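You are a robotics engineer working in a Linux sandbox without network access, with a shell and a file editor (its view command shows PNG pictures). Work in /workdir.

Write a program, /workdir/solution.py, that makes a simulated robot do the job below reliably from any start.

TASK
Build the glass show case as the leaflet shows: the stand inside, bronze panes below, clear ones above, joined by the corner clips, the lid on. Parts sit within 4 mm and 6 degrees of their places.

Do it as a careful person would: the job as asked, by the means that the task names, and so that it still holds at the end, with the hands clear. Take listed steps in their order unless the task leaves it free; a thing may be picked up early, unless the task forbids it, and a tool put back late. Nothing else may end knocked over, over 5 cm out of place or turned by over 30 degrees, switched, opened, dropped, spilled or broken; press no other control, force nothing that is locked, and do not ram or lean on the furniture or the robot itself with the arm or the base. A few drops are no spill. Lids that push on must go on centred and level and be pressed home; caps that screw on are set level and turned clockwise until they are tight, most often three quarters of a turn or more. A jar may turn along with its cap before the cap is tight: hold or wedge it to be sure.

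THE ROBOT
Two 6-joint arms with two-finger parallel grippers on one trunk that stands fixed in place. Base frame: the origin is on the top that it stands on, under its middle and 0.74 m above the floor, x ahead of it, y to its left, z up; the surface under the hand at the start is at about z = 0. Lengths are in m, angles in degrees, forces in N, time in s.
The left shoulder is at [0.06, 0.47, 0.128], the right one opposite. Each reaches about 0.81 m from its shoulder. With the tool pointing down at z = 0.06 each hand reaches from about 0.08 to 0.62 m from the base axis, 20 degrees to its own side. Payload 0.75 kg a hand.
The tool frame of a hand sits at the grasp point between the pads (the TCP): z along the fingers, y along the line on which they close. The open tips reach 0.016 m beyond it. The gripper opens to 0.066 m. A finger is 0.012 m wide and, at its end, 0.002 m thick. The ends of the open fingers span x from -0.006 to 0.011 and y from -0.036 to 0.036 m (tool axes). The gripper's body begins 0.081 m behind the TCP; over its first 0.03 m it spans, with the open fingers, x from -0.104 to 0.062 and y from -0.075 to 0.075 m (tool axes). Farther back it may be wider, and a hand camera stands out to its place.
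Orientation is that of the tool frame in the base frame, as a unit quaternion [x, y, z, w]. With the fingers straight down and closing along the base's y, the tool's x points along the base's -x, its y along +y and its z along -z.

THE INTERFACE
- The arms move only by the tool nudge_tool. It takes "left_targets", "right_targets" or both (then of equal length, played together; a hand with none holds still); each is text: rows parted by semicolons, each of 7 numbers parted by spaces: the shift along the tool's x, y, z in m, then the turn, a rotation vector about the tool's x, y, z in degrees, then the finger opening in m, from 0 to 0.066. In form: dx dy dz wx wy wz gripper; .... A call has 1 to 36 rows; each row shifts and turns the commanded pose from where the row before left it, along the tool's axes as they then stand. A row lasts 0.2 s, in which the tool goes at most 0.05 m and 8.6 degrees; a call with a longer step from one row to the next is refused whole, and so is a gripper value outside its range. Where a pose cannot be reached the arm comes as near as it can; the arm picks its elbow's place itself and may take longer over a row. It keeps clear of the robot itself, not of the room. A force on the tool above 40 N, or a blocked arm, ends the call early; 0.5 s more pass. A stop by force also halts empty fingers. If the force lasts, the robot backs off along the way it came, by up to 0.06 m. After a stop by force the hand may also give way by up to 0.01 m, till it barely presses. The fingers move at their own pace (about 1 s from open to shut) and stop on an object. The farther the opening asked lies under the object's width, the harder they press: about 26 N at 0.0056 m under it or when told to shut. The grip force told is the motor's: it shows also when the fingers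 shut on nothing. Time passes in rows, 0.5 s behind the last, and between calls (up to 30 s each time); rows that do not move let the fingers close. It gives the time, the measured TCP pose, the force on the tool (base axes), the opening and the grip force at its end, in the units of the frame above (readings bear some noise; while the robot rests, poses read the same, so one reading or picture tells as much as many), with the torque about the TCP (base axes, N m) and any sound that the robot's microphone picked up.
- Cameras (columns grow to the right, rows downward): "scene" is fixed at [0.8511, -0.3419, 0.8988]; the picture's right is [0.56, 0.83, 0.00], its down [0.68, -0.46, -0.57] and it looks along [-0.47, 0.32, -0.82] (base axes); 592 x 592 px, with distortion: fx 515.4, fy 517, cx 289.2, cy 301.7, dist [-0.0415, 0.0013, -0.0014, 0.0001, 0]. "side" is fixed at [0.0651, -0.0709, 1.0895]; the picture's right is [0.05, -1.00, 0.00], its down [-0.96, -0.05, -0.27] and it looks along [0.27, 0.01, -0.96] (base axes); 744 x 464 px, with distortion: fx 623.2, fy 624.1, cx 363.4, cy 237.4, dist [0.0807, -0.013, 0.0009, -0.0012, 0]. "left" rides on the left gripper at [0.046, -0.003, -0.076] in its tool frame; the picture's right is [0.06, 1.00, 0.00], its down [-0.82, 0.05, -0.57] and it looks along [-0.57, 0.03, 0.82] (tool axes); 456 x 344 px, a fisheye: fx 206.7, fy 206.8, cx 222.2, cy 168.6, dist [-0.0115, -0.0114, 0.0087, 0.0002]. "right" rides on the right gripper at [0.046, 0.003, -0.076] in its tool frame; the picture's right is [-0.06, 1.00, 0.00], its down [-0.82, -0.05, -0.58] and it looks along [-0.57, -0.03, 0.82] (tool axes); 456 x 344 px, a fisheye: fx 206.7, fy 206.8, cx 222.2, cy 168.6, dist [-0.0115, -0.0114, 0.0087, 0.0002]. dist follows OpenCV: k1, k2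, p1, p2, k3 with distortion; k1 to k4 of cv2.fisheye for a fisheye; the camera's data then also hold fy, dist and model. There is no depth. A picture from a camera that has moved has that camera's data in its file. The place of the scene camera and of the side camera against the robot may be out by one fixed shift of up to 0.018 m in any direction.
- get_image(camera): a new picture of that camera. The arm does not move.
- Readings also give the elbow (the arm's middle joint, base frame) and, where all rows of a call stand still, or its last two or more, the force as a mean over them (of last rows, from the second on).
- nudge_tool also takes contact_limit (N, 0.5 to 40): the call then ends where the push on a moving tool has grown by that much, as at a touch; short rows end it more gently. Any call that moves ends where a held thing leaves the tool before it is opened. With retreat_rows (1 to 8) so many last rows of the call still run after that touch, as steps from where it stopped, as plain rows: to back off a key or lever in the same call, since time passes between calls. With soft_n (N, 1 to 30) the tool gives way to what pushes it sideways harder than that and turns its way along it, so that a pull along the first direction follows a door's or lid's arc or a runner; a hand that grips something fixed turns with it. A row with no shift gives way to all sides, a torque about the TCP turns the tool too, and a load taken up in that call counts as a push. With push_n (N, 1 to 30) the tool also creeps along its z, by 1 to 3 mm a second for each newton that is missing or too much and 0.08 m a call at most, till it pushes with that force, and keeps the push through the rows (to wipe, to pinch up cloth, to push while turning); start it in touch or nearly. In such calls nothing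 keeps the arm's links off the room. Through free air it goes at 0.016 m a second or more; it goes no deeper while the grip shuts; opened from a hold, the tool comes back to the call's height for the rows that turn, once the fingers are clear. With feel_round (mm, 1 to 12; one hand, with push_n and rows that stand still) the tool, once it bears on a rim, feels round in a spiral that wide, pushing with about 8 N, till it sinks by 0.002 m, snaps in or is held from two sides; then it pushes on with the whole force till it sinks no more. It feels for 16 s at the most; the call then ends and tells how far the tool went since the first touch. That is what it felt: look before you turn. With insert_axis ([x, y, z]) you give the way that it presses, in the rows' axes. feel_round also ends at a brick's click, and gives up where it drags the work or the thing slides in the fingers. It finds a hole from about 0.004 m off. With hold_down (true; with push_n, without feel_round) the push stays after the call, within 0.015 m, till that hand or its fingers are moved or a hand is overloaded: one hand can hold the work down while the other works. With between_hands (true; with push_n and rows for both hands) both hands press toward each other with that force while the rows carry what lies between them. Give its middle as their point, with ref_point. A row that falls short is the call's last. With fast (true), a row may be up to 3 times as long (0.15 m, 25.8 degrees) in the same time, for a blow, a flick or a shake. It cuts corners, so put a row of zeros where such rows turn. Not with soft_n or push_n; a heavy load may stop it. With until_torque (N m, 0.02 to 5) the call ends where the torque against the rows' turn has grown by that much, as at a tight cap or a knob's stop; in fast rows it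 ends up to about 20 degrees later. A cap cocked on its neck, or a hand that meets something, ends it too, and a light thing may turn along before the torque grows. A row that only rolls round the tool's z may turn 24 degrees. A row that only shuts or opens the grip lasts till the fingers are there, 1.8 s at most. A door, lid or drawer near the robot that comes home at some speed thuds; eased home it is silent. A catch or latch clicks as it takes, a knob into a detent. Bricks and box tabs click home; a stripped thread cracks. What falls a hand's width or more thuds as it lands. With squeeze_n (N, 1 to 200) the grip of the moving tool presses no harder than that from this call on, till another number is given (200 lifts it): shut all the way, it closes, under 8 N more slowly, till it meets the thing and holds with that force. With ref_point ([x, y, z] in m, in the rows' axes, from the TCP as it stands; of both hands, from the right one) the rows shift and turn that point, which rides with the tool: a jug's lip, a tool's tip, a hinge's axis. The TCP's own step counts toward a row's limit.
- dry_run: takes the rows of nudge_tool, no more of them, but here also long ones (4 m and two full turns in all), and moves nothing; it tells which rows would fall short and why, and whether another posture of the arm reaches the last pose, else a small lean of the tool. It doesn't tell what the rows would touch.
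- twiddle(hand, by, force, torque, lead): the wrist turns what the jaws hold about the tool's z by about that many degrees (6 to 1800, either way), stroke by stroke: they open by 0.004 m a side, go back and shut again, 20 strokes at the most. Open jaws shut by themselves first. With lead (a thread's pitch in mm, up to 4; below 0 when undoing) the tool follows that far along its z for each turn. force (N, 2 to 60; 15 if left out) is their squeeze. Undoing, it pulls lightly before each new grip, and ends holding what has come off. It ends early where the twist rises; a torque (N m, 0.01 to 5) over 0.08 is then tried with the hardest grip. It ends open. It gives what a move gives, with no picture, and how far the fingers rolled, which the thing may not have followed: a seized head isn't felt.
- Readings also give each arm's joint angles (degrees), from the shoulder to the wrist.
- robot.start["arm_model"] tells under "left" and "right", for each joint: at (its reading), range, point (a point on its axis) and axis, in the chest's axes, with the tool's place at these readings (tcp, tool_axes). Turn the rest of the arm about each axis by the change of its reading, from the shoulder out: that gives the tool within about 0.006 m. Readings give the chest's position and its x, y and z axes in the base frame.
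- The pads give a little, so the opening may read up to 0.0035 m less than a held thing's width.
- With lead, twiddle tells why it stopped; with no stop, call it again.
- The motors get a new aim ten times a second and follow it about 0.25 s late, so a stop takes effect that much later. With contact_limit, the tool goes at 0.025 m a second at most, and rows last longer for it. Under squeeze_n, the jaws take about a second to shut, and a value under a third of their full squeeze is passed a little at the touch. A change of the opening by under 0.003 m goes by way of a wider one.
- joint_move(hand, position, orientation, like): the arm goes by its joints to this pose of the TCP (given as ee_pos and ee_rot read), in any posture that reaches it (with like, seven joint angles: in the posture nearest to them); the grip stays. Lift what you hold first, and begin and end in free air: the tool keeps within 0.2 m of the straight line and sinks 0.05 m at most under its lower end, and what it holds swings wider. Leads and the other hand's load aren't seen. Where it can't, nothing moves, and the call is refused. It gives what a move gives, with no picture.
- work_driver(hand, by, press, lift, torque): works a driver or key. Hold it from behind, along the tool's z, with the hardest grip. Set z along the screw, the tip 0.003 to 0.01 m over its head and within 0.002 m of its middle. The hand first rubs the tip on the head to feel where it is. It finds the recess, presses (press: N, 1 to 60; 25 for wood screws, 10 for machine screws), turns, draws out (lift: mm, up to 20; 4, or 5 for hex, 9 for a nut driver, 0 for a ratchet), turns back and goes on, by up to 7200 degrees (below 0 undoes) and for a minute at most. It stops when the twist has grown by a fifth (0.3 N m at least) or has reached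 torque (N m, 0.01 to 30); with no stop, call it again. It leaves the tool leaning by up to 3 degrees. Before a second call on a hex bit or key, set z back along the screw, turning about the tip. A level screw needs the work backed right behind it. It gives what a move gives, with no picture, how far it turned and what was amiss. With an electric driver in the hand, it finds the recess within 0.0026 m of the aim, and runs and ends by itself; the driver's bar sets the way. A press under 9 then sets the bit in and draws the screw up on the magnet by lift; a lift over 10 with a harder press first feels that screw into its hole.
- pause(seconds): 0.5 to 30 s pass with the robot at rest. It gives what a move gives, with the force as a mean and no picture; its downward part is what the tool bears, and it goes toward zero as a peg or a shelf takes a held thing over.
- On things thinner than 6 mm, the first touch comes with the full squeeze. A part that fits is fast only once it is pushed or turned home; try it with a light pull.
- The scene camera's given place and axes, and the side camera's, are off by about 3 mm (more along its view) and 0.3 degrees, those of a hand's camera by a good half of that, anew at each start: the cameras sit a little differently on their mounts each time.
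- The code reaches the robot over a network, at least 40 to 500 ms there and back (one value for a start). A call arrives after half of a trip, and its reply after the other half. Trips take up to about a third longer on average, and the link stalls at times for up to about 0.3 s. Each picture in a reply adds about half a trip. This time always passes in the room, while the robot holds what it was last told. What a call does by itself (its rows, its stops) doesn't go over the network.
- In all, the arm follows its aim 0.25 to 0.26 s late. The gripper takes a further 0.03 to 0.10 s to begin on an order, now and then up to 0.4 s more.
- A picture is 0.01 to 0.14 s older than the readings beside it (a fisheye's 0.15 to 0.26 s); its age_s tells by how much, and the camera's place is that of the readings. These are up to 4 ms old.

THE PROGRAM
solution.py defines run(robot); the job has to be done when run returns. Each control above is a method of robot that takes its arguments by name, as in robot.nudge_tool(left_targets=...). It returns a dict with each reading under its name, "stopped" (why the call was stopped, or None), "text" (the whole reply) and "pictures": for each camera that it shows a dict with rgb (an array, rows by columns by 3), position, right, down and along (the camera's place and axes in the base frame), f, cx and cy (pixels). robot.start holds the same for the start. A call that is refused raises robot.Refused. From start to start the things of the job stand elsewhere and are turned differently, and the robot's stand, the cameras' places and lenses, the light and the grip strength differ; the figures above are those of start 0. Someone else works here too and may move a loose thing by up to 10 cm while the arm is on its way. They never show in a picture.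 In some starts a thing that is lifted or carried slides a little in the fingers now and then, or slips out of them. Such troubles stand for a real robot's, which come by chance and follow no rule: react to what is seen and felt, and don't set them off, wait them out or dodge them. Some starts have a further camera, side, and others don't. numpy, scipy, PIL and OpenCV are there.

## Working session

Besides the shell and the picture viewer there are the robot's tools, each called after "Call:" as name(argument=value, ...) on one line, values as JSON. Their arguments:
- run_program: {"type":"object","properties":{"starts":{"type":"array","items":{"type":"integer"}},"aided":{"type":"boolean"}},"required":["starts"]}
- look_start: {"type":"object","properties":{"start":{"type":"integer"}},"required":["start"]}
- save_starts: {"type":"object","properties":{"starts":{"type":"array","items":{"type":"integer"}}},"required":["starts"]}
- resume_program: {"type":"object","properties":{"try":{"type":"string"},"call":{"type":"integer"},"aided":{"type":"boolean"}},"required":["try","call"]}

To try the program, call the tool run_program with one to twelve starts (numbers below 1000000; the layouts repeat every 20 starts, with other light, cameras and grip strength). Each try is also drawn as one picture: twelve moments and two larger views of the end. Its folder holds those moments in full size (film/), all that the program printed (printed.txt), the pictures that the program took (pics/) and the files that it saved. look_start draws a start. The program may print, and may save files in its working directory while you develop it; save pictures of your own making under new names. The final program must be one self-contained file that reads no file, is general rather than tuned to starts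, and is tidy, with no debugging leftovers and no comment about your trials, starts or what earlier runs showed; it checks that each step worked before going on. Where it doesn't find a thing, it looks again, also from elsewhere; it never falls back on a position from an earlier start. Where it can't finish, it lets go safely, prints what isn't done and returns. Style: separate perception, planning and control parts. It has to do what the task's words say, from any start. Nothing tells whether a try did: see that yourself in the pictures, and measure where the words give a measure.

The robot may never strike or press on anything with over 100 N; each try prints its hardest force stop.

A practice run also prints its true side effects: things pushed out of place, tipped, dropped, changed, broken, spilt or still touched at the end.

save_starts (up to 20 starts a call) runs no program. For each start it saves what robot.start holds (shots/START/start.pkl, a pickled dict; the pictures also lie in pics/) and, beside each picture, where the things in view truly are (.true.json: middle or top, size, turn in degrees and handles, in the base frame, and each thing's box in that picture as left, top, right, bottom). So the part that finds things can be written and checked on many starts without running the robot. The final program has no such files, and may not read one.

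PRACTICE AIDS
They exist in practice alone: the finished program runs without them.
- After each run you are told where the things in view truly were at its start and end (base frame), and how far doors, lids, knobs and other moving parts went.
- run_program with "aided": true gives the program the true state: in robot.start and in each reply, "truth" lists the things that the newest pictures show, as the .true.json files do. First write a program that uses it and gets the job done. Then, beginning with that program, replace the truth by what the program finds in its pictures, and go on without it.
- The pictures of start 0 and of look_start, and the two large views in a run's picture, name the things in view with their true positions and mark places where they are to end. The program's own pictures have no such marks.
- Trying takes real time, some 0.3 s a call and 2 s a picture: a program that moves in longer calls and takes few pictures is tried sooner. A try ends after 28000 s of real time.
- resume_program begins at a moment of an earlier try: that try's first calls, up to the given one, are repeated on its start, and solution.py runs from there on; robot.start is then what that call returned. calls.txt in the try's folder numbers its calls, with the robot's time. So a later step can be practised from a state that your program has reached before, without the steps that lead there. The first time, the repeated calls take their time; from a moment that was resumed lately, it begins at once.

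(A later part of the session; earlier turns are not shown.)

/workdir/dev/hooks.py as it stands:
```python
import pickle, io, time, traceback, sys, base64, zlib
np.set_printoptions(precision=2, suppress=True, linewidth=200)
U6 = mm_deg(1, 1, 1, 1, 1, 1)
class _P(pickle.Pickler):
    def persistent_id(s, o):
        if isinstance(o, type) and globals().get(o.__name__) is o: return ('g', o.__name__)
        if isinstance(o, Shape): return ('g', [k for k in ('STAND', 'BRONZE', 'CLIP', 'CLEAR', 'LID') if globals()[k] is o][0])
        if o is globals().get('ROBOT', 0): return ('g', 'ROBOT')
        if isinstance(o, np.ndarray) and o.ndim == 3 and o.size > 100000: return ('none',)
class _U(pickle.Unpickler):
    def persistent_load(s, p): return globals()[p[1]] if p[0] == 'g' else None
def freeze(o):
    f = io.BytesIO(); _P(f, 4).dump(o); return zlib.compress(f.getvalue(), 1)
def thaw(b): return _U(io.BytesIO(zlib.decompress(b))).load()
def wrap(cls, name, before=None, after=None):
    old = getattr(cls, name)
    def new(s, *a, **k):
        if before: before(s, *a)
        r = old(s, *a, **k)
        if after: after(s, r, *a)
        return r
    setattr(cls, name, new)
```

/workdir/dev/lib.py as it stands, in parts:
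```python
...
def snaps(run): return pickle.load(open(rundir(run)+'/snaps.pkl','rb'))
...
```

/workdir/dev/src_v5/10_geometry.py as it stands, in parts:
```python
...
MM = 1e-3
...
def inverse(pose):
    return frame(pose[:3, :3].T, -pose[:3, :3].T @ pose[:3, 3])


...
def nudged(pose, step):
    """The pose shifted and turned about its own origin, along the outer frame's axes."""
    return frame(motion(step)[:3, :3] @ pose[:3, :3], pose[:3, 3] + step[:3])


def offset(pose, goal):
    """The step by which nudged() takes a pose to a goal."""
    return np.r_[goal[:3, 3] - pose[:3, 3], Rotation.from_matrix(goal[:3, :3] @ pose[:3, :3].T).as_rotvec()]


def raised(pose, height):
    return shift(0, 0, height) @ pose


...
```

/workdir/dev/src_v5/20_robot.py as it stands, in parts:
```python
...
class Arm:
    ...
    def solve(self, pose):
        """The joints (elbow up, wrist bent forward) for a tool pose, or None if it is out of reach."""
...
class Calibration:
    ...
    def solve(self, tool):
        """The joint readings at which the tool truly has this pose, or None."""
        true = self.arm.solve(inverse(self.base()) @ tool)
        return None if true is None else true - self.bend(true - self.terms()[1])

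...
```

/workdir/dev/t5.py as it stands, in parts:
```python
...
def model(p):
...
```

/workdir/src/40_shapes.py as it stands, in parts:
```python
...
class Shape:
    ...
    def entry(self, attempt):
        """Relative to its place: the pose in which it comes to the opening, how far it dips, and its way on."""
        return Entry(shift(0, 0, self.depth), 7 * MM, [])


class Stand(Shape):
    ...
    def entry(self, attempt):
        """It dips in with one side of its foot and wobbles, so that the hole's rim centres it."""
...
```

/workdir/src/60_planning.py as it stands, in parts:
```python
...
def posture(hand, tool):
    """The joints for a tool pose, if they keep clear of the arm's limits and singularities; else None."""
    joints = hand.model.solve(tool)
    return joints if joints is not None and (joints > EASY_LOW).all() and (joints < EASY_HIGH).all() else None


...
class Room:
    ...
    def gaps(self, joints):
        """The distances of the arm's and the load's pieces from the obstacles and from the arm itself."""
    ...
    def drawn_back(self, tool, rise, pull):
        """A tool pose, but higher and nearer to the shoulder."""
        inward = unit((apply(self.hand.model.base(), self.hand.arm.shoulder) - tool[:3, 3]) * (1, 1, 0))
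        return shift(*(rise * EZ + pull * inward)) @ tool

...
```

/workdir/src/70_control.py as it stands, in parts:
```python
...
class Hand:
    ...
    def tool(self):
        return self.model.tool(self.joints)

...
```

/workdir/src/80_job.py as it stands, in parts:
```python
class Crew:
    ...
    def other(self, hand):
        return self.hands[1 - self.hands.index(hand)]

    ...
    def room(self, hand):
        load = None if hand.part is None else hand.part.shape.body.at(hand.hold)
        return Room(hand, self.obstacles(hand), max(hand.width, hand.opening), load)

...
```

```bash
cd /workdir; cat >> dev/x7.py <<'E'
ROBOT=None
for tag,i,b in snaps('19:325'):
    if tag=='insert' and i==432:
        B,hand,place=thaw(b);part=hand.part
        hover=raised(place@part.shape.entry(0).touch,B.HOVER+2*MM)
        B.other(hand).joints=np.radians([-5,-35,125,0,80,0]);room=B.room(hand);goal=posture(hand,raised(hover@inverse(hand.hold),.02));start=hand.joints
        ends=np.minimum(room.gaps(start),room.gaps(goal));needed=np.minimum(room.MARGIN,ends-.25*np.abs(ends)-.0005)
        T=[hand.model.tool(q) for q in (start,goal)]
        for s in (0,.2,.4,.6,.8,1):
            for rise,pull in itertools.product((0,.04,.09,.15),(0,.06,.14)):
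                t=room.drawn_back(nudged(T[0],s*offset(*T)),rise,pull);q=hand.model.solve(t)
                if q is not None: print(s,rise,pull,np.degrees(q).round(),'easy' if posture(hand,t) is not None else '-',round((room.gaps(q)-needed).min()/MM))
E
python3 dev/x7.py | tail -75 | head -70
```

```text
0.0 4 [-24.  65. 270.] [ 0.87  0.11 -0.48]
0.1 -14 [  6.  22. 227.] [ 0.74 -0.09 -0.66]
0.2 -26 [ 20. -23. 190.] [ 0.54 -0.21 -0.82]
0.3 -29 [ 21. -65. 161.] [ 0.32 -0.21 -0.92]
0.4 -42 [  13. -100.  141.] [ 0.13 -0.11 -0.99]
0.5 -34 [  -0. -127.  129.] [ 0.04  0.07 -1.  ]
0.6 -15 [ -12. -146.  126.] [ 0.08  0.27 -0.96]
0.7 -29 [ -19. -159.  131.] [ 0.23  0.41 -0.88]
0.8 -18 [ -19. -169.  140.] [ 0.46  0.43 -0.77]
0.9 5 [ -11. -181.  153.] [ 0.69  0.32 -0.64]
1.0 28 [   5. -199.  167.] [ 0.86  0.07 -0.51]
giver right [ 84.  28.  62. -61.  87. -99.] [0.15 0.1  0.1 ]
[38. 33. 68. 64. 53. 91.]
0.004028813625954258 0.0430734654225005
0 0 0 [ 84.  28.  62. -61.  87. -99.] easy 1
0 0 0.06 [ 87.  15.  81. -62.  86. -92.] easy -17
0 0 0.14 [ 91.   2. 100. -62.  87. -85.] easy -5
0 0.04 0 [  84.   28.   53.  -61.   91. -106.] easy 0
0 0.04 0.06 [ 87.  15.  74. -62.  89. -98.] easy -17
0 0.04 0.14 [ 91.   1.  93. -62.  91. -92.] easy 14
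0 0.09 0 [  84.   33.   36.  -62.   97. -117.] easy -4
0 0.09 0.06 [  87.   16.   62.  -62.   94. -107.] easy -17
0 0.09 0.14 [  91.    1.   83.  -62.   96. -100.] easy 11
0 0.15 0.06 [  87.   22.   42.  -63.  102. -121.] easy -17
0 0.15 0.14 [  92.    4.   68.  -63.  102. -111.] easy 0
0.2 0 0 [ 80.   7.  97. -64.  61. -97.] easy -11
0.2 0 0.06 [ 84.  -3. 109. -66.  63. -93.] easy -22
0.2 0 0.14 [ 90. -17. 123. -65.  69. -90.] easy 7
0.2 0.04 0 [  80.    6.   90.  -61.   65. -105.] easy 22
0.2 0.04 0.06 [  84.   -5.  103.  -62.   66. -101.] easy 12
0.2 0.04 0.14 [ 90. -18. 117. -63.  72. -97.] easy 13
0.2 0.09 0 [  81.    6.   81.  -57.   70. -113.] easy 24
0.2 0.09 0.06 [  84.   -5.   94.  -59.   71. -110.] easy 23
0.2 0.09 0.14 [  90.  -19.  108.  -60.   77. -106.] easy 22
0.2 0.15 0 [  81.    8.   67.  -54.   77. -124.] easy 23
0.2 0.15 0.06 [  84.   -4.   81.  -56.   78. -120.] easy 22
0.2 0.15 0.14 [  90.  -17.   95.  -58.   83. -116.] easy 22
0.4 0 0 [  71.   -8.  119.  -68.   35. -104.] easy -20
0.4 0 0.06 [  75.  -19.  129.  -68.   38. -103.] easy -31
0.4 0 0.14 [  82.  -36.  141.  -64.   47. -105.] easy -62
0.4 0.04 0 [  71.  -10.  113.  -58.   38. -116.] easy -2
0.4 0.04 0.06 [  75.  -21.  123.  -58.   42. -115.] easy -2
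0.4 0.04 0.14 [  82.  -37.  134.  -57.   51. -115.] easy -69
0.4 0.09 0 [  71.  -12.  105.  -49.   44. -128.] easy 29
0.4 0.09 0.06 [  75.  -23.  115.  -50.   48. -126.] easy -3
0.4 0.09 0.14 [  82.  -37.  124.  -51.   57. -124.] easy -70
0.4 0.15 0 [  71.  -11.   93.  -41.   53. -139.] easy 27
0.4 0.15 0.06 [  75.  -22.  102.  -43.   56. -137.] easy 1
0.4 0.15 0.14 [  83.  -36.  112.  -46.   64. -134.] easy -63
0.6 0 0 [ 54. -18. 133.   5.   7. 168.] - -49
0.6 0 0.06 [ 53. -31. 142.   3.  11. 170.] - -25
0.8 0 0 [ 30. -18. 137.  76.  38.  76.] easy -12
0.8 0 0.06 [ 23. -30. 146.  71.  45.  78.] easy 20
0.8 0 0.14 [  4. -49. 155.  63.  65.  80.] easy -16
0.8 0.04 0 [ 30. -22. 132.  65.  41.  89.] easy -11
0.8 0.04 0.06 [ 24. -34. 140.  62.  48.  91.] easy 27
0.8 0.04 0.14 [  4. -51. 148.  59.  69.  89.] easy 10
0.8 0.09 0 [ 30. -24. 124.  55.  46. 103.] easy 0
0.8 0.09 0.06 [ 24. -36. 131.  54.  54. 103.] easy 27
0.8 0.09 0.14 [  4. -51. 138.  56.  74.  98.] easy 23
0.8 0.15 0 [ 30. -25. 113.  47.  53. 115.] easy 27
0.8 0.15 0.06 [ 24. -36. 120.  48.  61. 114.] easy 25
0.8 0.15 0.14 [  4. -49. 126.  54.  80. 107.] easy 22
1 0 0 [ 11.  -9. 133.  68.  67.  58.] easy 12
1 0 0.06 [  3. -19. 142.  64.  74.  56.] easy 12
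1 0 0.14 [-16. -31. 151.  55.  89.  51.] easy -3
1 0.04 0 [ 11. -13. 128.  64.  71.  67.] easy 22
1 0.04 0.06 [  3. -23. 137.  62.  78.  65.] easy 22
1 0.04 0.14 [-16. -36. 145.  55.  95.  60.] easy 3
1 0.09 0 [ 11. -17. 121.  61.  75.  77.] easy 22
```

```bash
cd /workdir; ls; wc -l src/*.py; cat dev/mk.sh; cat dev/logger.py
```

```text
dev
pics
runs
shots
solution.py
src
start0
v
   169 src/10_geometry.py
   158 src/20_robot.py
   286 src/30_tracker.py
   273 src/40_shapes.py
   254 src/50_world.py
   212 src/55_search.py
   121 src/60_planning.py
   213 src/65_choices.py
   260 src/70_control.py
   371 src/80_job.py
  2317 total
#!/bin/bash
# usage: mk.sh extra1.py extra2.py ...
cd /workdir; cat src/*.py dev/hooks.py "$@" dev/logger.py > solution.py; python3 -c "
import ast;ast.parse(open('solution.py').read())"
def _pack(r):
    r = dict(r)
    if r.get('pictures'):
        r['pictures'] = {c: dict(p, rgb=cv2.imencode('.png', np.asarray(p['rgb']))[1]) for c, p in r['pictures'].items()}
    return r
class Logged:
    def __init__(s, robot):
        s._r = robot; s.start = robot.start; s.Refused = robot.Refused; s.log = [('start', {}, _pack(robot.start), 0)]; s.truth = robot.start.get('truth') or []
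        s.snaps = []; s.lines = []; s.t0 = time.time()
    def __getattr__(s, name):
        def call(**kw):
            t = time.time(); r = getattr(s._r, name)(**kw); s.log.append((name, kw, _pack(r), time.time() - t))
            if r.get('truth'): s.truth = r['truth']
            return r
        return call
    def save(s):
        pickle.dump(s.log, open('log.pkl', 'wb')); pickle.dump(s.snaps, open('snaps.pkl', 'wb')); open('trace.txt', 'w').write('\n'.join(s.lines) + '\n')
def say(*a, loud=False):
    line = '%d ' % (len(ROBOT.log) - 1) + ' '.join(str(x) for x in a); ROBOT.lines.append(line)
    if loud: print(line)
def snap(tag, *o): ROBOT.snaps.append((tag, len(ROBOT.log) - 1, freeze(o)))
def r1(v): return ' '.join('%.1f' % x for x in np.ravel(v))
def _looked(s, v, hand):
    v.index = len(ROBOT.log) - 1
    if not v.located: say('  unlocated', hand.side)
def _measured(s, r, views, guesses, *a):
    for p, f in r.items():
        ref = guesses[p][0]
        say('   meas', p.shape.name, 'sup %.2f n %d' % (f.support, f.count), 'd', r1(motion_of(inverse(ref) @ f.pose) / U6))
def _surveyed(s, seat, hand, place):
    p = hand.part
    say('  survey keys', ' | '.join(r1(k) for k in (apply(inverse(seat) @ p.pose, p.shape.keys) - p.shape.keys) / MM), 'rot', r1(motion_of(inverse(seat) @ p.pose)[3:] / DEG), 'seat', r1(offset(place, seat) / U6), 'w %.1f' % (hand.width / MM))
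def _fetch(s, part, hand, grip):
    tool = part.pose @ grip.tool
    say('FETCH', part.shape.name, hand.side, 'from', r1(part.pose[:3, 3] / MM), 'rest', part.rest() if part.shape.rests else '-', 'lean %.0f' % np.degrees(np.arccos(-tool[2, 2].clip(-1, 1))), 't %.0f' % (time.time() - ROBOT.t0))
def _deliver(s, part, t):
    say('DELIVER', t.hand.side, 'to', r1(t.goal[:3, 3] / MM), 'final' if t.final else 'regrip', 'cost %.1f' % t.cost, 'lean %.0f' % np.degrees(np.arccos(-(t.goal @ t.grip.tool)[2, 2].clip(-1, 1))))
def _held(s, r, hand, *a):
    say('   hold', r1(motion_of(shift(*-PAD) @ hand.hold @ hand.grip.tool @ shift(*PAD)) / U6))
wrap(Builder, 'deliver', _deliver)
wrap(Builder, 'measure_held', None, _held)
wrap(Search, 'judge', None, lambda s, r, *a: say('   judged', s.shape.name, '%.2f' % r[0], r1(r[1][:3, 3] / MM)))
wrap(Builder, 'check', None, lambda s, r, p: say('CHECKED', p.shape.name, r1(offset(p.place, p.pose) / U6)))
wrap(Builder, 'explore', None, lambda s, r: say('EXPLORED', ' | '.join(p.shape.name + ' ' + r1(p.pose[:3, 3] / MM) for p in s.world.parts[8:])))
wrap(Sight, 'look', lambda s, *a: snap('look', s, *a), _looked)
wrap(Sight, 'measure', lambda s, *a: snap('measure', s, *a), _measured)
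wrap(Builder, 'survey', None, _surveyed)
wrap(Builder, 'fetch', _fetch)
for _n in ('advance', 'insert', 'let_go', 'pass_over', 'true_up', 'recover', 'search', 'finish'): wrap(Builder, _n, (lambda n: lambda s, *a: (snap(n, s, *a), say(n) if n != 'advance' else 0))(_n))
def _lined(s, r, tool, pts, tol):
    g = s.nearest(tool, pts); st = np.where(np.arange(6) == 1, g, s.joints)
    say('   lined', ' | '.join(r1(m) for m in s.misses(tool, pts, st)[:2] / MM), 'rot', r1(offset(s.model.tool(st), tool)[3:] / DEG))
wrap(Hand, 'line_up', None, _lined)
wrap(Hand, 'play', None, lambda s, r, path, free: say('   moved', s.side[0], len(path), 'off', r1(offset(s.model.tool(path[-1]), s.tool()) / U6), '' if free else 'contact'))
wrap(Hand, 'stroke', None, lambda s, r, h, p: say('   stroked, above aim by %.1f' % ((apply(s.tool(), p)[2] - h) / MM), 'at', r1(apply(s.tool(), p) / MM)))
wrap(Builder, 'enter', lambda s, *a: snap('enter', s, *a), lambda s, r, *a: say('  ENTERED' if r else '  FAILED'))
wrap(Builder, 'watch', None, lambda s, r, h, pose, *a: say('  watcher at', r1((s.other(h).model.camera(s.other(h).joints)[:3, 3] - pose[:3, 3]) / MM)))
_ti = Trouble.__init__
def _tinit(s, *a):
    _ti(s, *a)
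    if 'ROBOT' in globals(): say('TROUBLE', *a)
Trouble.__init__ = _tinit
_run = run
def run(robot):
    global ROBOT
    ROBOT = r = Logged(robot); t = time.time()
    try: _run(r)
    except Exception: traceback.print_exc(file=sys.stdout, limit=-4)
    finally:
        r.save(); print('calls', len(r.log) - 1, 'real %.0f in calls %.0f' % (time.time() - t, sum(l[3] for l in r.log)))
```

```bash
cd /workdir; cat src/80_job.py
```

```text
class Crew:
    """Takes the two hands through free air, and takes pictures with them."""

    def __init__(self, robot):
        base = locate_robot(robot)
        self.world, self.hands = World(base), []
        self.hands += [Hand(robot, side, base, self.hands) for side in SIDES]
        self.sight = Sight(robot, self.world, self.hands)
        self.viewpoints = collections.deque(maxlen=5)

    def other(self, hand):
        return self.hands[1 - self.hands.index(hand)]

    def obstacles(self, hand):
        return union([self.world.obstacles([hand.part]), self.other(hand).outline()])

    def room(self, hand):
        load = None if hand.part is None else hand.part.shape.body.at(hand.hold)
        return Room(hand, self.obstacles(hand), max(hand.width, hand.opening), load)

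    def go(self, hand, choices, insist=True):
        """Takes the arm to the first of some postures to which there is a way."""
        room = self.room(hand)
        for joints in itertools.islice((joints for joints in choices if joints is not None), 6):
            route = room.route(hand.joints, joints)
            if route is not None:
                return hand.follow(route)
        if insist and self.other(hand).part is None and self.park(self.other(hand)):
            return self.go(hand, choices, False)
        raise Trouble(f"there is no free way for the {hand.side} arm")

    def park(self, hand):
        """Takes an arm out of the way; tells whether it had to move."""
        parked = np.radians([-5 if hand.side == "left" else 5, -35, 125, 0, 80, 0])
        moving = travel(hand.joints, parked) > 0.02
        if moving:
            self.go(hand, [parked], False)
        return moving

    def make_way(self, hand, tools):
        """Parks the other arm unless it is well clear of this one at all these tool poses."""
        other = self.other(hand)
        postures = [joints for joints in map(hand.model.solve, tools) if joints is not None]
        if any(hand.outline(joints).gaps(other.outline()).min() < 35 * MM for joints in postures):
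            self.park(other)

    def rise_clear(self, hand):
        """Lifts a hand straight up, as little as will free it."""
        room, tool = self.room(hand), hand.tool()
        rises = [(height, hand.model.solve(raised(tool, height))) for height in np.arange(0, 0.1, 0.015)]
        costs = [(np.maximum(8 * MM - room.gaps(joints), 0).sum() + 0.05 * height, height) for height, joints in rises if joints is not None]
        if costs and min(costs)[1] > 0:
            hand.glide([raised(tool, min(costs)[1])])

    def inspect(self, spots, distances=(0.22, 0.28), elevations=(50, 66, 84)):
        """Pictures of some spots on one side of the case, each from another direction."""
        hand, views = self.hands[int(spots[0][1] < 0)], []
        hand.opening = WIDE_OPEN
        for x, y in spots:
            target = np.array([x, y, 0.03])
            ways = [(effort + sameness(target, hand.model.camera(joints), self.viewpoints), joints)
                    for effort, joints in vantages(hand, self.room(hand), target, distances, elevations, 12)]
            if ways:
                self.go(hand, [joints for _, joints in cheapest_first(ways)])
                views.append(self.sight.look(hand))
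                self.viewpoints.append(views[-1].pose)
        return views

    def explore(self):
        """Calibrates both arms over the bench, and finds the loose parts at the board's two ends."""
        for hand in self.hands:
            hand.synchronise()
            self.sight.look(hand)
        views = []
        for hand, side in zip(self.hands, (1, -1)):
            self.park(self.other(hand))
            views += self.inspect([(0.02, 0.14 * side)])
            views += self.inspect([(x, 0.36 * side) for x in (0.13, 0, 0.06)])
        find_missing(self.sight, views)

    def search(self):
        """Looks for the missing parts: closely where they were last seen, and then all over the table."""
        missed = [part.pose[:2, 3] for part in self.world.forgotten[::-1] if self.world.lacks(part.shape)][:1]
        near = missed[0] if missed else (0, 0.36)
        spots = sorted(corners((-0.16, 0.04, 0.24), (-0.46, -0.28, -0.09, 0.09, 0.28, 0.46)), key=lambda spot: np.linalg.norm(spot - near))
        rounds = [([spot] * 4, (0.18, 0.22, 0.28), (40, 54, 70)) for spot in missed] + [([spot] * 3,) for spot in spots]
        for arguments in rounds[:None if any(shape.rests for shape in self.world.lacking()) else 5]:
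            with contextlib.suppress(Trouble):
                find_missing(self.sight, self.inspect(*arguments))
            if not self.world.lacking():
                return
        raise Hopeless(f"a {self.world.lacking()[0].name} cannot be found")


# ======================================================================================
# The job
# ======================================================================================

class Builder(Crew):
    """Does the leaflet's steps, checks each, and goes on after those that fail."""

    HOVER = 7 * MM
    PATIENCE = 24

    def fetch(self, part, hand, grip):
        """Picks a part up, after a last look at it from just above."""
        hand.opening = opening_for(part.shape, grip)
        rise = headroom(part.top(), part.pose @ grip.tool, hand.opening)
        self.make_way(hand, [raised(part.pose @ grip.tool, height) for height in (0, 0.06)])
        self.go(hand, [posture(hand, raised(part.pose @ grip.tool, rise))])
        pose = confirm(self.sight, self.sight.look(hand), part)
        if pose is None:
            self.world.forget(part)
            raise Trouble(f"the {part.shape.name} is not where it was")
        part.pose, tool = pose, pose @ grip.tool
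        self.world.untouched.discard(part)
        try:
            hand.reach([raised(tool, rise - 8 * MM), tool], 2 * MM)
            hand.close_on(part, grip)
        except Trouble:
            for each in [part] + self.world.lying_near(part):
                self.world.forget(each)
            raise
        self.lift(hand)

    def lift(self, hand):
        """Lifts what was just gripped. A loose part that then does not lie well in the fingers is put back."""
        part, tool, pose = hand.part, hand.tool(), hand.part.pose
        hand.reach([raised(tool, LIFT)], 6 * MM, 7 * MM)
        if part.shape.rests:
            self.measure_held(hand, [self.sight.look(hand)], {})
            if (not part.recognised or hand.off_centre() > part.shape.off_centre) and len(part.failures) < 2:
                hand.glide([raised(tool, 2 * MM)])
                part.pose = pose
                self.let_go(hand)
                self.world.forget(part)
                raise Trouble(f"the {part.shape.name} lay badly in the fingers")

    def pass_over(self, part, passing, taker, grip):
        """Hands a part from one hand to the other in mid-air."""
        giver = passing.giver
        self.make_way(giver, [passing.pose @ inverse(giver.hold)])
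        self.go(giver, [posture(giver, passing.pose @ inverse(giver.hold))])
        self.sight.look(giver)
        taker.opening = opening_for(part.shape, grip)
        self.go(taker, [posture(taker, part.pose @ grip.tool @ shift(0, 0, -STAND_OFF))])
        view = self.sight.look(taker)
        spread = spread_about(part.pose, part.pose @ grip.tool, mm_deg(2.5, 2.5, 2.5, 1.2, 1.2, 1.2))
        found = self.sight.measure([view], {part: (part.pose, spread)}, 16)[part]
        if found.support < 0.15:
            raise Trouble(f"the {taker.side} hand does not see the {part.shape.name} that it is to take")
        error = found.pose @ inverse(part.pose)
        try:
            taker.reach([found.pose @ grip.tool @ shift(0, 0, -back) for back in (STAND_OFF - 10 * MM, 0)], 2 * MM)
            taker.close_on(part, grip, error)
        finally:
            free = giver if part.holder is taker else taker
            free.release(part.shape.play + 6 * MM)
            free.glide([free.tool() @ shift(0, 0, -STAND_OFF)], 6 * MM)

    def guesses(self, hand, place):
        """Where the parts that will bear the held one are taken to be, and how surely."""
        return {part: (part.place, np.diag(part.shape.slack)) for part, _ in self.world.bearers(hand.part.shape, place)}

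    def measure_held(self, hand, views, others):
        """Measures how the part lies in the hand, whose own picture comes first, and some other parts along with it."""
        part = hand.part
        findings = measure_in_hand(self.sight, views, hand, others)
        for each, found in findings.items():
            each.pose = found.pose
        hand.hold, part.recognised = inverse(hand.tool()) @ part.pose, findings[part].support > 0.28

    def watch(self, hand, place, unlike):
        """Brings the other hand's camera to where it best sees the held part come to a place; gives its pose."""
        watcher, part, hover = self.other(hand), hand.part, raised(place, hand.part.shape.depth + self.HOVER)
        tool = hover @ inverse(hand.hold)
        opaque = [part.shape.solid.at(hover)] if part.shape.opaque else []
        hiders = union([self.world.hiders([part]), fingers(round(hand.width / MM)).at(tool)] + opaque)
        guesses, camera = {part: (hover, hand.spread_of_part()), **self.guesses(hand, place)}, tool @ hand.model.seat()
        doubts = [(each.shape, at, np.linalg.inv(spread @ spread.T) + 0.3 * hand.lens.information(camera, each.shape, at, hiders))
                  for each, (at, spread) in guesses.items()]
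        low, high = (hand.outline(hand.model.solve(pose @ inverse(hand.hold))) for pose in (place, hover))
        room = Room(watcher, union([self.obstacles(watcher), low]), WIDE_OPEN)
        watcher.opening = WIDE_OPEN
        mouth = apply(raised(place, part.shape.depth), part.shape.keys)
        self.go(watcher, watching(watcher, room, union([hiders, high]), mouth, doubts, unlike))
        return watcher.model.camera(watcher.joints)

    def survey(self, hand, place):
        """Measures the held part and its bearers with both hands' cameras; gives the pose in which it will sit."""
        views = [self.sight.look(each) for each in (hand, self.other(hand))]
        self.measure_held(hand, views, self.guesses(hand, place))
        return self.world.seat_for(hand.part.shape, place)

    def line_up(self, hand, place, seat, entry):
        """Brings the held part over its opening, ready for the stroke; gives its seat as last seen."""
        for _ in range(3):
            tool, keys = seat @ entry.touch @ inverse(hand.hold), apply(hand.hold, hand.part.shape.keys)
            far = np.abs(hand.misses(raised(tool, self.HOVER), keys)).max() > 3 * MM
            if far:
                hand.glide([raised(tool, self.HOVER)], free=True)
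            hand.line_up(tool, keys, 0.6 * MM)
            if not far:
                break
            seat = self.survey(hand, place)
        return seat

    def enter(self, hand, place, seat, entry):
        """Takes the held part into its opening and presses it home; tells whether it sits."""
        part, shape = hand.part, hand.part.shape
        middle = shape.keys.mean(0)
        hand.stroke(apply(seat @ entry.touch, middle)[2] - entry.dip, apply(hand.hold, middle))
        if entry.path:
            hand.glide([seat @ pose @ inverse(hand.hold) for pose in entry.path], 3 * MM)
        if part.height_over(seat) > shape.depth - 4 * MM:
            return False
        for press in (2.5 * MM, 5 * MM):
            hand.glide([raised(seat, -press) @ inverse(hand.hold)], 3 * MM)
            seat = self.survey(hand, place)
            if not 2 * MM < part.height_over(seat) < shape.depth - 5 * MM:
                break
        return part.recognised and part.height_over(seat) < 2 * MM

    def true_up(self, hand, place):
        """Brings a seated part, and with it those that bear it, upright and over its place."""
        part, push = hand.part, np.zeros(6)
        for _ in range(3):
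            if part.sideways_of(place) < part.shape.leeway:
                break
            push = 0.5 * (push + offset(part.pose, place) * (1, 1, 0, 0, 0, 1))
            hand.glide([nudged(raised(place, -1.5 * MM), push) @ inverse(hand.hold)], 2 * MM)
            self.survey(hand, place)

    def approach(self, hand, place):
        """Carries the held part to a little way over its opening."""
        hover = raised(place @ hand.part.shape.entry(0).touch, self.HOVER) @ inverse(hand.hold)
        self.make_way(hand, [raised(hover, height) for height in (-0.02, 0.04)])
        self.go(hand, [posture(hand, raised(hover, height)) for height in (22 * MM, 14 * MM)])

    def insert(self, hand, place):
        """Puts the held part into a place, trying in several ways and watching from more than one side."""
        part, shape, planned, cameras = hand.part, hand.part.shape, hand.hold, []
        self.approach(hand, place)
        for attempt in range(6):
            if attempt % 2 == 0:
                cameras.append(self.watch(hand, place, cameras))
            seat, entry = self.survey(hand, place), shape.entry(attempt)
            part.tired = not hand.feels(hand.grip)
            if part.tired or np.linalg.norm(offset(planned, hand.hold)[3:]) > 10 * DEG:
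                raise Trouble(f"the {shape.name} has slid in the fingers")
            seat = self.line_up(hand, place, seat, entry)
            if self.enter(hand, place, seat, entry):
                return self.true_up(hand, place)
            clear = raised(seat, shape.depth + self.HOVER) @ inverse(hand.hold)
            hand.glide([raised(hand.tool(), clear[2, 3] - hand.tool()[2, 3] + 4 * MM),
                        raised(seat @ shape.entry(attempt + 1).touch, self.HOVER) @ inverse(hand.hold)], free=True)
        part.tired = True
        raise Trouble(f"the {shape.name} would not go in")

    def set_down(self, hand, pose):
        """Lowers the held part until it bears on the board or the table."""
        self.go(hand, [posture(hand, raised(pose @ inverse(hand.hold), LIFT))])
        self.measure_held(hand, [self.sight.look(hand)], {})
        hand.reach([raised(pose @ inverse(hand.hold), 6 * MM)], 2 * MM)
        hand.glide([raised(pose @ inverse(hand.hold), -2 * MM)], 3 * MM)
        hand.part.pose = shift(*(hand.part.pose - pose)[:2, 3], 0) @ pose

    def let_go(self, hand):
        part = hand.part
        hand.release(part.shape.play)
        hand.reach([raised(hand.tool(), headroom(part.top(), hand.tool(), hand.opening))], 6 * MM, 7 * MM)

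    def check(self, part):
        """Looks with both hands at a part that was just built in; if it does not sit, it is to be taken again."""
        views = [self.sight.look(hand) for hand in self.hands]
        found = self.sight.measure(views, {part: (part.pose, np.diag(2 * part.shape.slack))})[part]
        part.pose = found.pose
        if found.support < 0.15:
            self.world.forget(part)
            raise Trouble(f"the {part.shape.name} has left its place")
        if part.height_over(part.place) > 4 * MM and len(part.failures) < 3:
            part.place = None
            raise Trouble(f"the {part.shape.name} does not sit")

    def deliver(self, part, transfer):
        hand = transfer.hand
        if transfer.final or not part.shape.rests:
            place = hand.right_way_up(transfer.goal)
            self.insert(hand, place)
            part.place, part.racked = (place, False) if transfer.final else (None, True)
        else:
            self.set_down(hand, transfer.goal)
        self.let_go(hand)
        if transfer.final:
            self.check(part)

    def plan(self, shape):
        """The part to move next, and how: one of the shape that comes next, or one that is held and has to be put away."""
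        held = [hand.part for hand in self.hands if hand.part is not None]
        if held and (held[0].tired or held[0].shape is not shape or self.world.lacking()):
            held[0].tired = False
            return held[0], Planner(self.world, self.hands, held[0]).put_away()
        return choose(self.world, self.hands, held or self.world.spare(shape))

    def advance(self, shape):
        """Moves one part."""
        part, transfer = self.plan(shape)
        if transfer.hand is None:
            part.tired = part.holder is not None
            if part.holder is None:
                self.world.forget(part)
            raise Trouble(f"there is no way to move the {part.shape.name}")
        try:
            if part.holder is None:
                self.fetch(part, *(transfer.passing[:2] if transfer.passing else transfer[1:3]))
            if transfer.passing:
                self.pass_over(part, transfer.passing, transfer.hand, transfer.grip)
            self.deliver(part, transfer)
        except Trouble:
            part.failures.append(transfer)
            raise

    def recover(self):
        """Notes what the hands no longer hold, and lifts them clear."""
        for hand in self.hands:
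            if hand.has_lost_part():
                self.world.forget(hand.part)
                hand.release(0.02)
            self.rise_clear(hand)

    def build(self):
        self.explore()
        for _ in range(self.PATIENCE):
            try:
                self.recover()
                while (shape := self.world.next_shape()) is not None:
                    if self.world.lacking() and all(hand.part is None for hand in self.hands):
                        self.search()
                    else:
                        self.advance(shape)
                return
            except Trouble as trouble:
                print(f"Setback: {trouble}.")
        raise Hopeless("too many steps have failed")

    def finish(self):
        """Puts down whatever is still held, and takes both hands away from the work."""
        with contextlib.suppress(Trouble):
            self.recover()
        for hand in self.hands:
            if hand.part is not None:
                with contextlib.suppress(Trouble):
                    hand.part.tired = True
                    self.advance(hand.part.shape)
        for hand in self.hands:
            with contextlib.suppress(Trouble):
                self.park(hand)


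def run(robot):
    builder = None
    try:
        builder = Builder(robot)
        builder.build()
    except (Trouble, Hopeless) as reason:
        print(f"Giving up: {reason}.")
    if builder is not None:
        builder.finish()
    left = [(shape, builder.world.open_places(shape) if builder else shape.places) for shape in BUILD_ORDER]
    left = [f"{len(places)} x {shape.name}" for shape, places in left if places]
    print("Not built in: " + ", ".join(left) + "." if left else "The show case is built.")
```

```bash
cd /workdir; cat src/65_choices.py; cat dev/hooks.py; cat dev/plan.py
```

```text
def awkwardness(joints):
    """How near a posture is to a stretched elbow and to the wrist's limits, where the arm is least exact."""
    elbow, twist, pitch, roll = np.degrees(joints[2:])
    excess = [(60 - elbow) / 20, (pitch - 103) / 15, (35 - pitch) / 15, (abs(roll) - 145) / 20, (abs(twist) - 120) / 30]
    return (np.maximum(excess, 0) ** 2).sum()


def sameness(target, camera, others):
    """By what angle a camera looks at the target too much like the most similar of some other cameras."""
    sights = unit([target - pose[:3, 3] for pose in [camera, *others]])
    return np.maximum(0, 40 * DEG - np.arccos(np.clip(sights[1:] @ sights[0], -1, 1))).max(initial=0)


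def watching(hand, room, hiders, points, doubts, unlike):
    """Postures from which the hand's camera best tells where some points lie, the best first.

    doubts: for each part that bears on the points its shape, its pose and the information that there is on the pose.
    """
    def cost(effort, joints):
        camera, variance = hand.model.camera(joints), 0
        for shape, pose, known in doubts:
            near = points[np.argsort(np.linalg.norm(points - shape.body.at(pose).points.mean(0), axis=1))]
            levers = swing(apply(inverse(pose), near if shape is doubts[0][0] else near[:1]))
            covariance = np.linalg.inv(known + hand.lens.information(camera, shape, pose, hiders))
            variance += np.einsum("nij,jk,nik,i->n", levers, covariance, levers, (1, 1, 0.3)).mean()
        return np.log(variance) + 0.4 * effort + 2 * sameness(points.mean(0), camera, unlike)

    ways = vantages(hand, room, points.mean(0), (0.16, 0.2, 0.25, 0.31), (12, 25, 38, 52, 68))
    return [joints for _, joints in cheapest_first((cost(effort, joints), joints) for effort, joints in ways)]


Transfer = collections.namedtuple("Transfer", "cost hand grip goal final passing", defaults=(None,) * 5)
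Passing = collections.namedtuple("Passing", "giver grip pose")
NO_WAY = Transfer(np.inf)
LIFT, STAND_OFF = 34 * MM, 42 * MM


def headroom(part_top, tool, width):
    """How far the hand must rise for its fingertips to clear a height."""
    return part_top + 14 * MM - apply(tool, fingers(round(width / MM)).points)[:, 2].min()


def opening_for(shape, grip):
    return min(WIDE_OPEN, grip.width + shape.play)


class Planner:
    """Chooses the hand, the grip and the goal for moving one part."""

    def __init__(self, world, hands, part):
        self.world, self.hands, self.part, self.shape = world, hands, part, part.shape
        self.obstacles = world.obstacles([part])
        self.known, self.barred = {}, []

    def strain(self, hand, grip, pose, carried):
        """The cost of reaching down to a part in this pose, and of holding it this much higher; inf if it cannot be."""
        tool, opening = pose @ grip.tool, opening_for(self.shape, grip)
        key = (hand.side, grip.width, carried, (tool.round(4) + 0).tobytes())
            self.known[key] = np.inf
            low = posture(hand, tool) if tool[2, 2] < -0.3 and abs(tool[2, 1]) < 0.2 else None
            if low is not None:
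                rise = max(carried, headroom(apply(pose, self.shape.body.points)[:, 2].max(), tool, opening))
                high = posture(hand, raised(tool, rise))
                room = Room(hand, self.obstacles, opening)
                clearance = -1 if high is None else min(room.clearance(low), room.clearance(high))
                if clearance > 2 * MM:
                    lean = np.arccos(min(1, -tool[2, 2]))
                    self.known[key] = awkwardness(low) + (4 * MM / clearance) ** 2 + 0.7 * lean ** 2 + 0.2 * awkwardness(high)

    def carried(self, final):
        """How high over its goal the part arrives."""
        return self.shape.depth + 29 * MM if final else LIFT

    def holds(self, pose=None):
        """The ways in which the part can be taken where it is, or in another pose; each a cost, a hand and a grip."""
        if pose is None and self.part.holder is not None:
            return [(0, self.part.holder, self.part.holder.present_grip())]
        pose = self.part.pose if pose is None else pose
        ways = [(self.strain(hand, grip, pose, LIFT) + self.reluctance(hand, grip, pose), hand, grip)
                for hand in self.hands for grip in self.shape.grips]
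        return cheapest_first(way for way in ways if way[0] < np.inf)

    def reluctance(self, hand, grip, pose):
        """The cost of reaching across the case, and of grips like those that led nowhere."""
        across = pose[1, 3] * hand.arm.shoulder[1] < 0
        alike = [np.inf if grip is way.grip else 0.4 for way in self.barred + self.part.failures if way.hand is hand]
        return 1.2 * across + sum(alike)

    def has_route(self, transfer):
        hand, grip = transfer.hand, transfer.grip
        start = raised(self.part.pose, LIFT) if transfer.passing is None else transfer.passing.pose
        start = hand.joints if hand is self.part.holder else posture(hand, start @ grip.tool)
        goal = posture(hand, raised(transfer.goal @ grip.tool, self.carried(transfer.final)))
        return Room(hand, self.obstacles, grip.width, self.shape.body.at(inverse(grip.tool))).route(start, goal) is not None

    def best(self, holds, poses, final):
        """The best way from one of the holds to one of the poses, however the part is turned in it."""
        best, goals = NO_WAY, [pose @ twin for pose in poses for twin in self.shape.twins]
        if self.part.holder is not None:
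            tried = [way.goal for way in self.barred + [way for way in self.part.failures if not way.final]]
            goals = [goal for goal in goals if not any(np.allclose(goal, other) for other in tried)]
        for cost, hand, grip in holds:
            if 0.6 * cost < best.cost:
                for goal in goals:
                    total = 0.6 * cost + self.strain(hand, grip, goal, self.carried(final))
                    if total < best.cost:
                        best = Transfer(total, hand, grip, goal, final)
        return best

    def direct(self, place, pose=None):
        return self.best(self.holds(pose), [place], True)

    def free_spots(self):
        """Where the part could be set down, the best first."""
        radius = max(np.linalg.norm(self.shape.body.at(rest).points[:, :2], axis=1).max() for rest in self.shape.rests)
        others = union([self.world.known([self.part]), BENCH.walls])
        shoulders = np.array([apply(hand.model.base(), hand.arm.shoulder)[:2] for hand in self.hands])
        spots = []
        for x, y in corners(np.arange(-0.2, 0.33, 0.02), np.arange(-0.54, 0.55, 0.02)):
            reach = np.linalg.norm(shoulders - (x, y), axis=1).min()
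            if 0.2 < reach < 0.48:
                column = cylinder(radius / MM + 8, 0, 60, 8).at(shift(x, y, 0))
                heights, room = ground_under(column.points), column.gaps(others).min()
                if np.ptp(heights) == 0 and room > 8 * MM:
                    way = np.linalg.norm(self.part.pose[:2, 3] - (x, y))
                    spots.append((abs(reach - 0.32) + 0.2 * way - 2 * min(room, 0.06) - heights[0], x, y, heights[0]))
        chosen = []
        for _, *spot in sorted(spots):
            if all(np.linalg.norm(np.subtract(spot, other)) > 0.07 for other in chosen):
                chosen.append(spot)
        return chosen[:4]

    def resting_poses(self, spot):
        """Poses in which the part could be left at a spot, each with the index of its rest."""
        return [(index, shift(*spot) @ turn(EZ, yaw * DEG) @ rest)
                for index, (rest, turns) in enumerate(zip(self.shape.rests, self.shape.turns)) for yaw in range(0, turns, 20)]

    def regrip(self, place):
        """A way to set the part down so that it can then be built in, or at least lies more nearly right."""
        holds, best = self.holds(), NO_WAY
        now = len(self.shape.rests) - 1 if self.part.holder else self.part.rest()
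        for spot in self.free_spots():
            for index, pose in self.resting_poses(spot):
                first = self.best(holds[:40], [pose], False) if index <= min(now, 1) else NO_WAY
                if first.cost < best.cost:
                    after = min(self.direct(place, pose).cost, 8 + 4 * index if index < now else np.inf)
                    best = min(best, first._replace(cost=first.cost + after), key=lambda way: way.cost)
            if best.cost < 5:
                break
        return best

    def put_away(self):
        """A way to be rid of the held part: into a free slot of a rack, or down on a free spot."""
        poses = [pose for spot in self.free_spots() for index, pose in self.resting_poses(spot) if index < 2] \
            if self.shape.rests else self.world.free_slots()
        for _ in range(6):
            way = self.best(self.holds(), poses, False)
            if way.hand is None or self.has_route(way):
                return way
            self.barred.append(way)
        return NO_WAY

    def relay(self, place):
        """A way for one hand to bring the part and pass it in mid-air to the other, which builds it in."""
        def hand_at(grip):
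            return union([fingers(round(opening_for(self.shape, grip) / MM)), PALM]).at(grip.tool)

        onward = [self.best([(self.reluctance(hand, grip, np.eye(4)), hand, grip)], [place], True)
                  for hand in self.hands for grip in self.shape.grips]
        pairs = [(way.cost + 0.6 * cost, way, giver, grip) for way in onward if way.cost < np.inf
                 for cost, giver, grip in self.holds()
                 if giver is not way.hand and hand_at(grip).gaps(hand_at(way.grip)).min() > 9 * MM]
        for cost, way, giver, grip in cheapest_first(pairs)[:6]:
            pose = self.meeting([(giver, grip), (way.hand, way.grip)])
            if pose is not None:
                return way._replace(cost=cost + 2, passing=Passing(giver, grip, pose))
        return NO_WAY

    def meeting(self, grips):
        """A pose in mid-air in which both hands can hold the part, and can draw back from it; or None."""
        ways = []
        for x, y, z, yaw in corners((-0.15, -0.05, 0.05, 0.15), (-0.1, 0, 0.1), (0.1, 0.18, 0.26), range(0, 360, 15)):
            pose = shift(x, y, z) @ turn(EZ, yaw * DEG)
            postures = [[posture(hand, pose @ grip.tool @ shift(0, 0, -back)) for back in (0, STAND_OFF)] for hand, grip in grips]
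            if all(joints is not None for pair in postures for joints in pair):
                ways.append((sum(awkwardness(joints) for pair in postures for joints in pair) + z + (abs(x) < 0.1), pose, postures))
        for _, pose, postures in cheapest_first(ways):
            arms = [outline(hand.model.links(pair[0]), 0.02) for (hand, _), pair in zip(grips, postures)]
            clear = [Room(hand, self.obstacles, 0.03).clearance(joints) for (hand, _), pair in zip(grips, postures) for joints in pair]
            if min(*clear, self.shape.body.at(pose).gaps(self.obstacles).min()) > 25 * MM and arms[0].gaps(arms[1]).min() > 8 * MM:
                return pose
        return None


def choose(world, hands, parts):
    """Which of some parts of one shape to move next, and how."""
    shape = parts[0].shape
    planners, places = [Planner(world, hands, part) for part in parts], world.open_places(shape)
    for _ in range(10):
        ways = [[planner.direct(place) for place in places] for planner in planners]
        costs = np.minimum([[way.cost for way in row] for row in ways], 20)
        pairs = list(zip(*linear_sum_assignment(costs)))
        row, column = min(pairs, key=lambda pair: (costs[pair] > 10, pair[1] if isinstance(shape, Pane) else costs[pair]))
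        way, planner = ways[row][column], planners[row]
        if way.cost > 6 or len(planner.barred) > 1:
            detour = planner.regrip(places[column]) if shape.rests else planner.relay(places[column])
            way = min(way._replace(cost=way.cost + 5 * len(planner.barred)), detour, key=lambda each: each.cost)
        if way.hand is None or planner.has_route(way):
            return planner.part, way
        planner.barred.append(way)
    return planner.part, NO_WAY
import pickle, io, time, traceback, sys, base64, zlib
np.set_printoptions(precision=2, suppress=True, linewidth=200)
U6 = mm_deg(1, 1, 1, 1, 1, 1)
class _P(pickle.Pickler):
    def persistent_id(s, o):
        if isinstance(o, type) and globals().get(o.__name__) is o: return ('g', o.__name__)
        if isinstance(o, Shape): return ('g', [k for k in ('STAND', 'BRONZE', 'CLIP', 'CLEAR', 'LID') if globals()[k] is o][0])
        if o is globals().get('ROBOT', 0): return ('g', 'ROBOT')
        if isinstance(o, np.ndarray) and o.ndim == 3 and o.size > 100000: return ('none',)
class _U(pickle.Unpickler):
    def persistent_load(s, p): return globals()[p[1]] if p[0] == 'g' else None
def freeze(o):
    f = io.BytesIO(); _P(f, 4).dump(o); return zlib.compress(f.getvalue(), 1)
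def thaw(b): return _U(io.BytesIO(zlib.decompress(b))).load()
def wrap(cls, name, before=None, after=None):
    old = getattr(cls, name)
    def new(s, *a, **k):
        if before: before(s, *a)
        r = old(s, *a, **k)
        if after: after(s, r, *a)
        return r
    setattr(cls, name, new)
exec(open('dev/lib.py').read());exec(open('dev/truthparts.py').read())
class R: pass
ROBOT=None
Trouble.__init__=Exception.__init__
for n in map(int,sys.argv[1:]):
    if n>=20:
        B=thaw(open(f'dev/w{n}.bin','rb').read())
        for p in B.world.parts: p.holder=None;p.failures=[]
    else:
        r=R();r.start=start_of(n);B=Builder(r);T=truth_of(n);pl=[t for t in T if t['name']=='case plinth'][0]['centre']
        base=shift(-pl[0],-pl[1],0);B.world.base=base
        for h in B.hands: h.model.rough_base=base
        B.world.parts+=parts_from(T,base);B.world.unexplored=[]
    for shape in BUILD_ORDER:
        while B.world.open_places(shape):
            t0=time.time()
            try: p,t=choose(B.world,B.hands,B.world.spare(shape))
            except Trouble as e: print(n,'NONE',shape.name);break
            tool=t.goal@t.grip.tool;h,g=(t.passing.giver,t.passing.grip) if t.passing else (t.hand,t.grip);pick=p.pose@g.tool
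            a=h.model.solve(pick);b=t.hand.model.solve(tool)
            if t.passing or t.cost>3 or os.environ.get('ALL') or not t.final or (p.shape.rests and p.rest()):
              print(n,shape.name,t.hand.side,(p.pose[:2,3]/MM).round(),'rest',p.rest() if shape.rests else '-','->',(t.goal[:3,3]/MM).round(),t.final,'cost %.1f'%t.cost,'leans %.0f %.0f'%tuple(np.degrees(np.arccos([-pick[2,2],-tool[2,2]]))),(a/DEG).round()[2:],(b/DEG).round()[2:],'%.1fs'%(time.time()-t0),
                ('PASS',t.passing.pose[:3,3],t.passing.pose[:2,0],t.passing.grip.tool[:3,3],t.grip.tool[:3,3]) if t.passing else '')
            p.pose=t.goal;p.racked=False
            if t.final: p.place=t.goal
```

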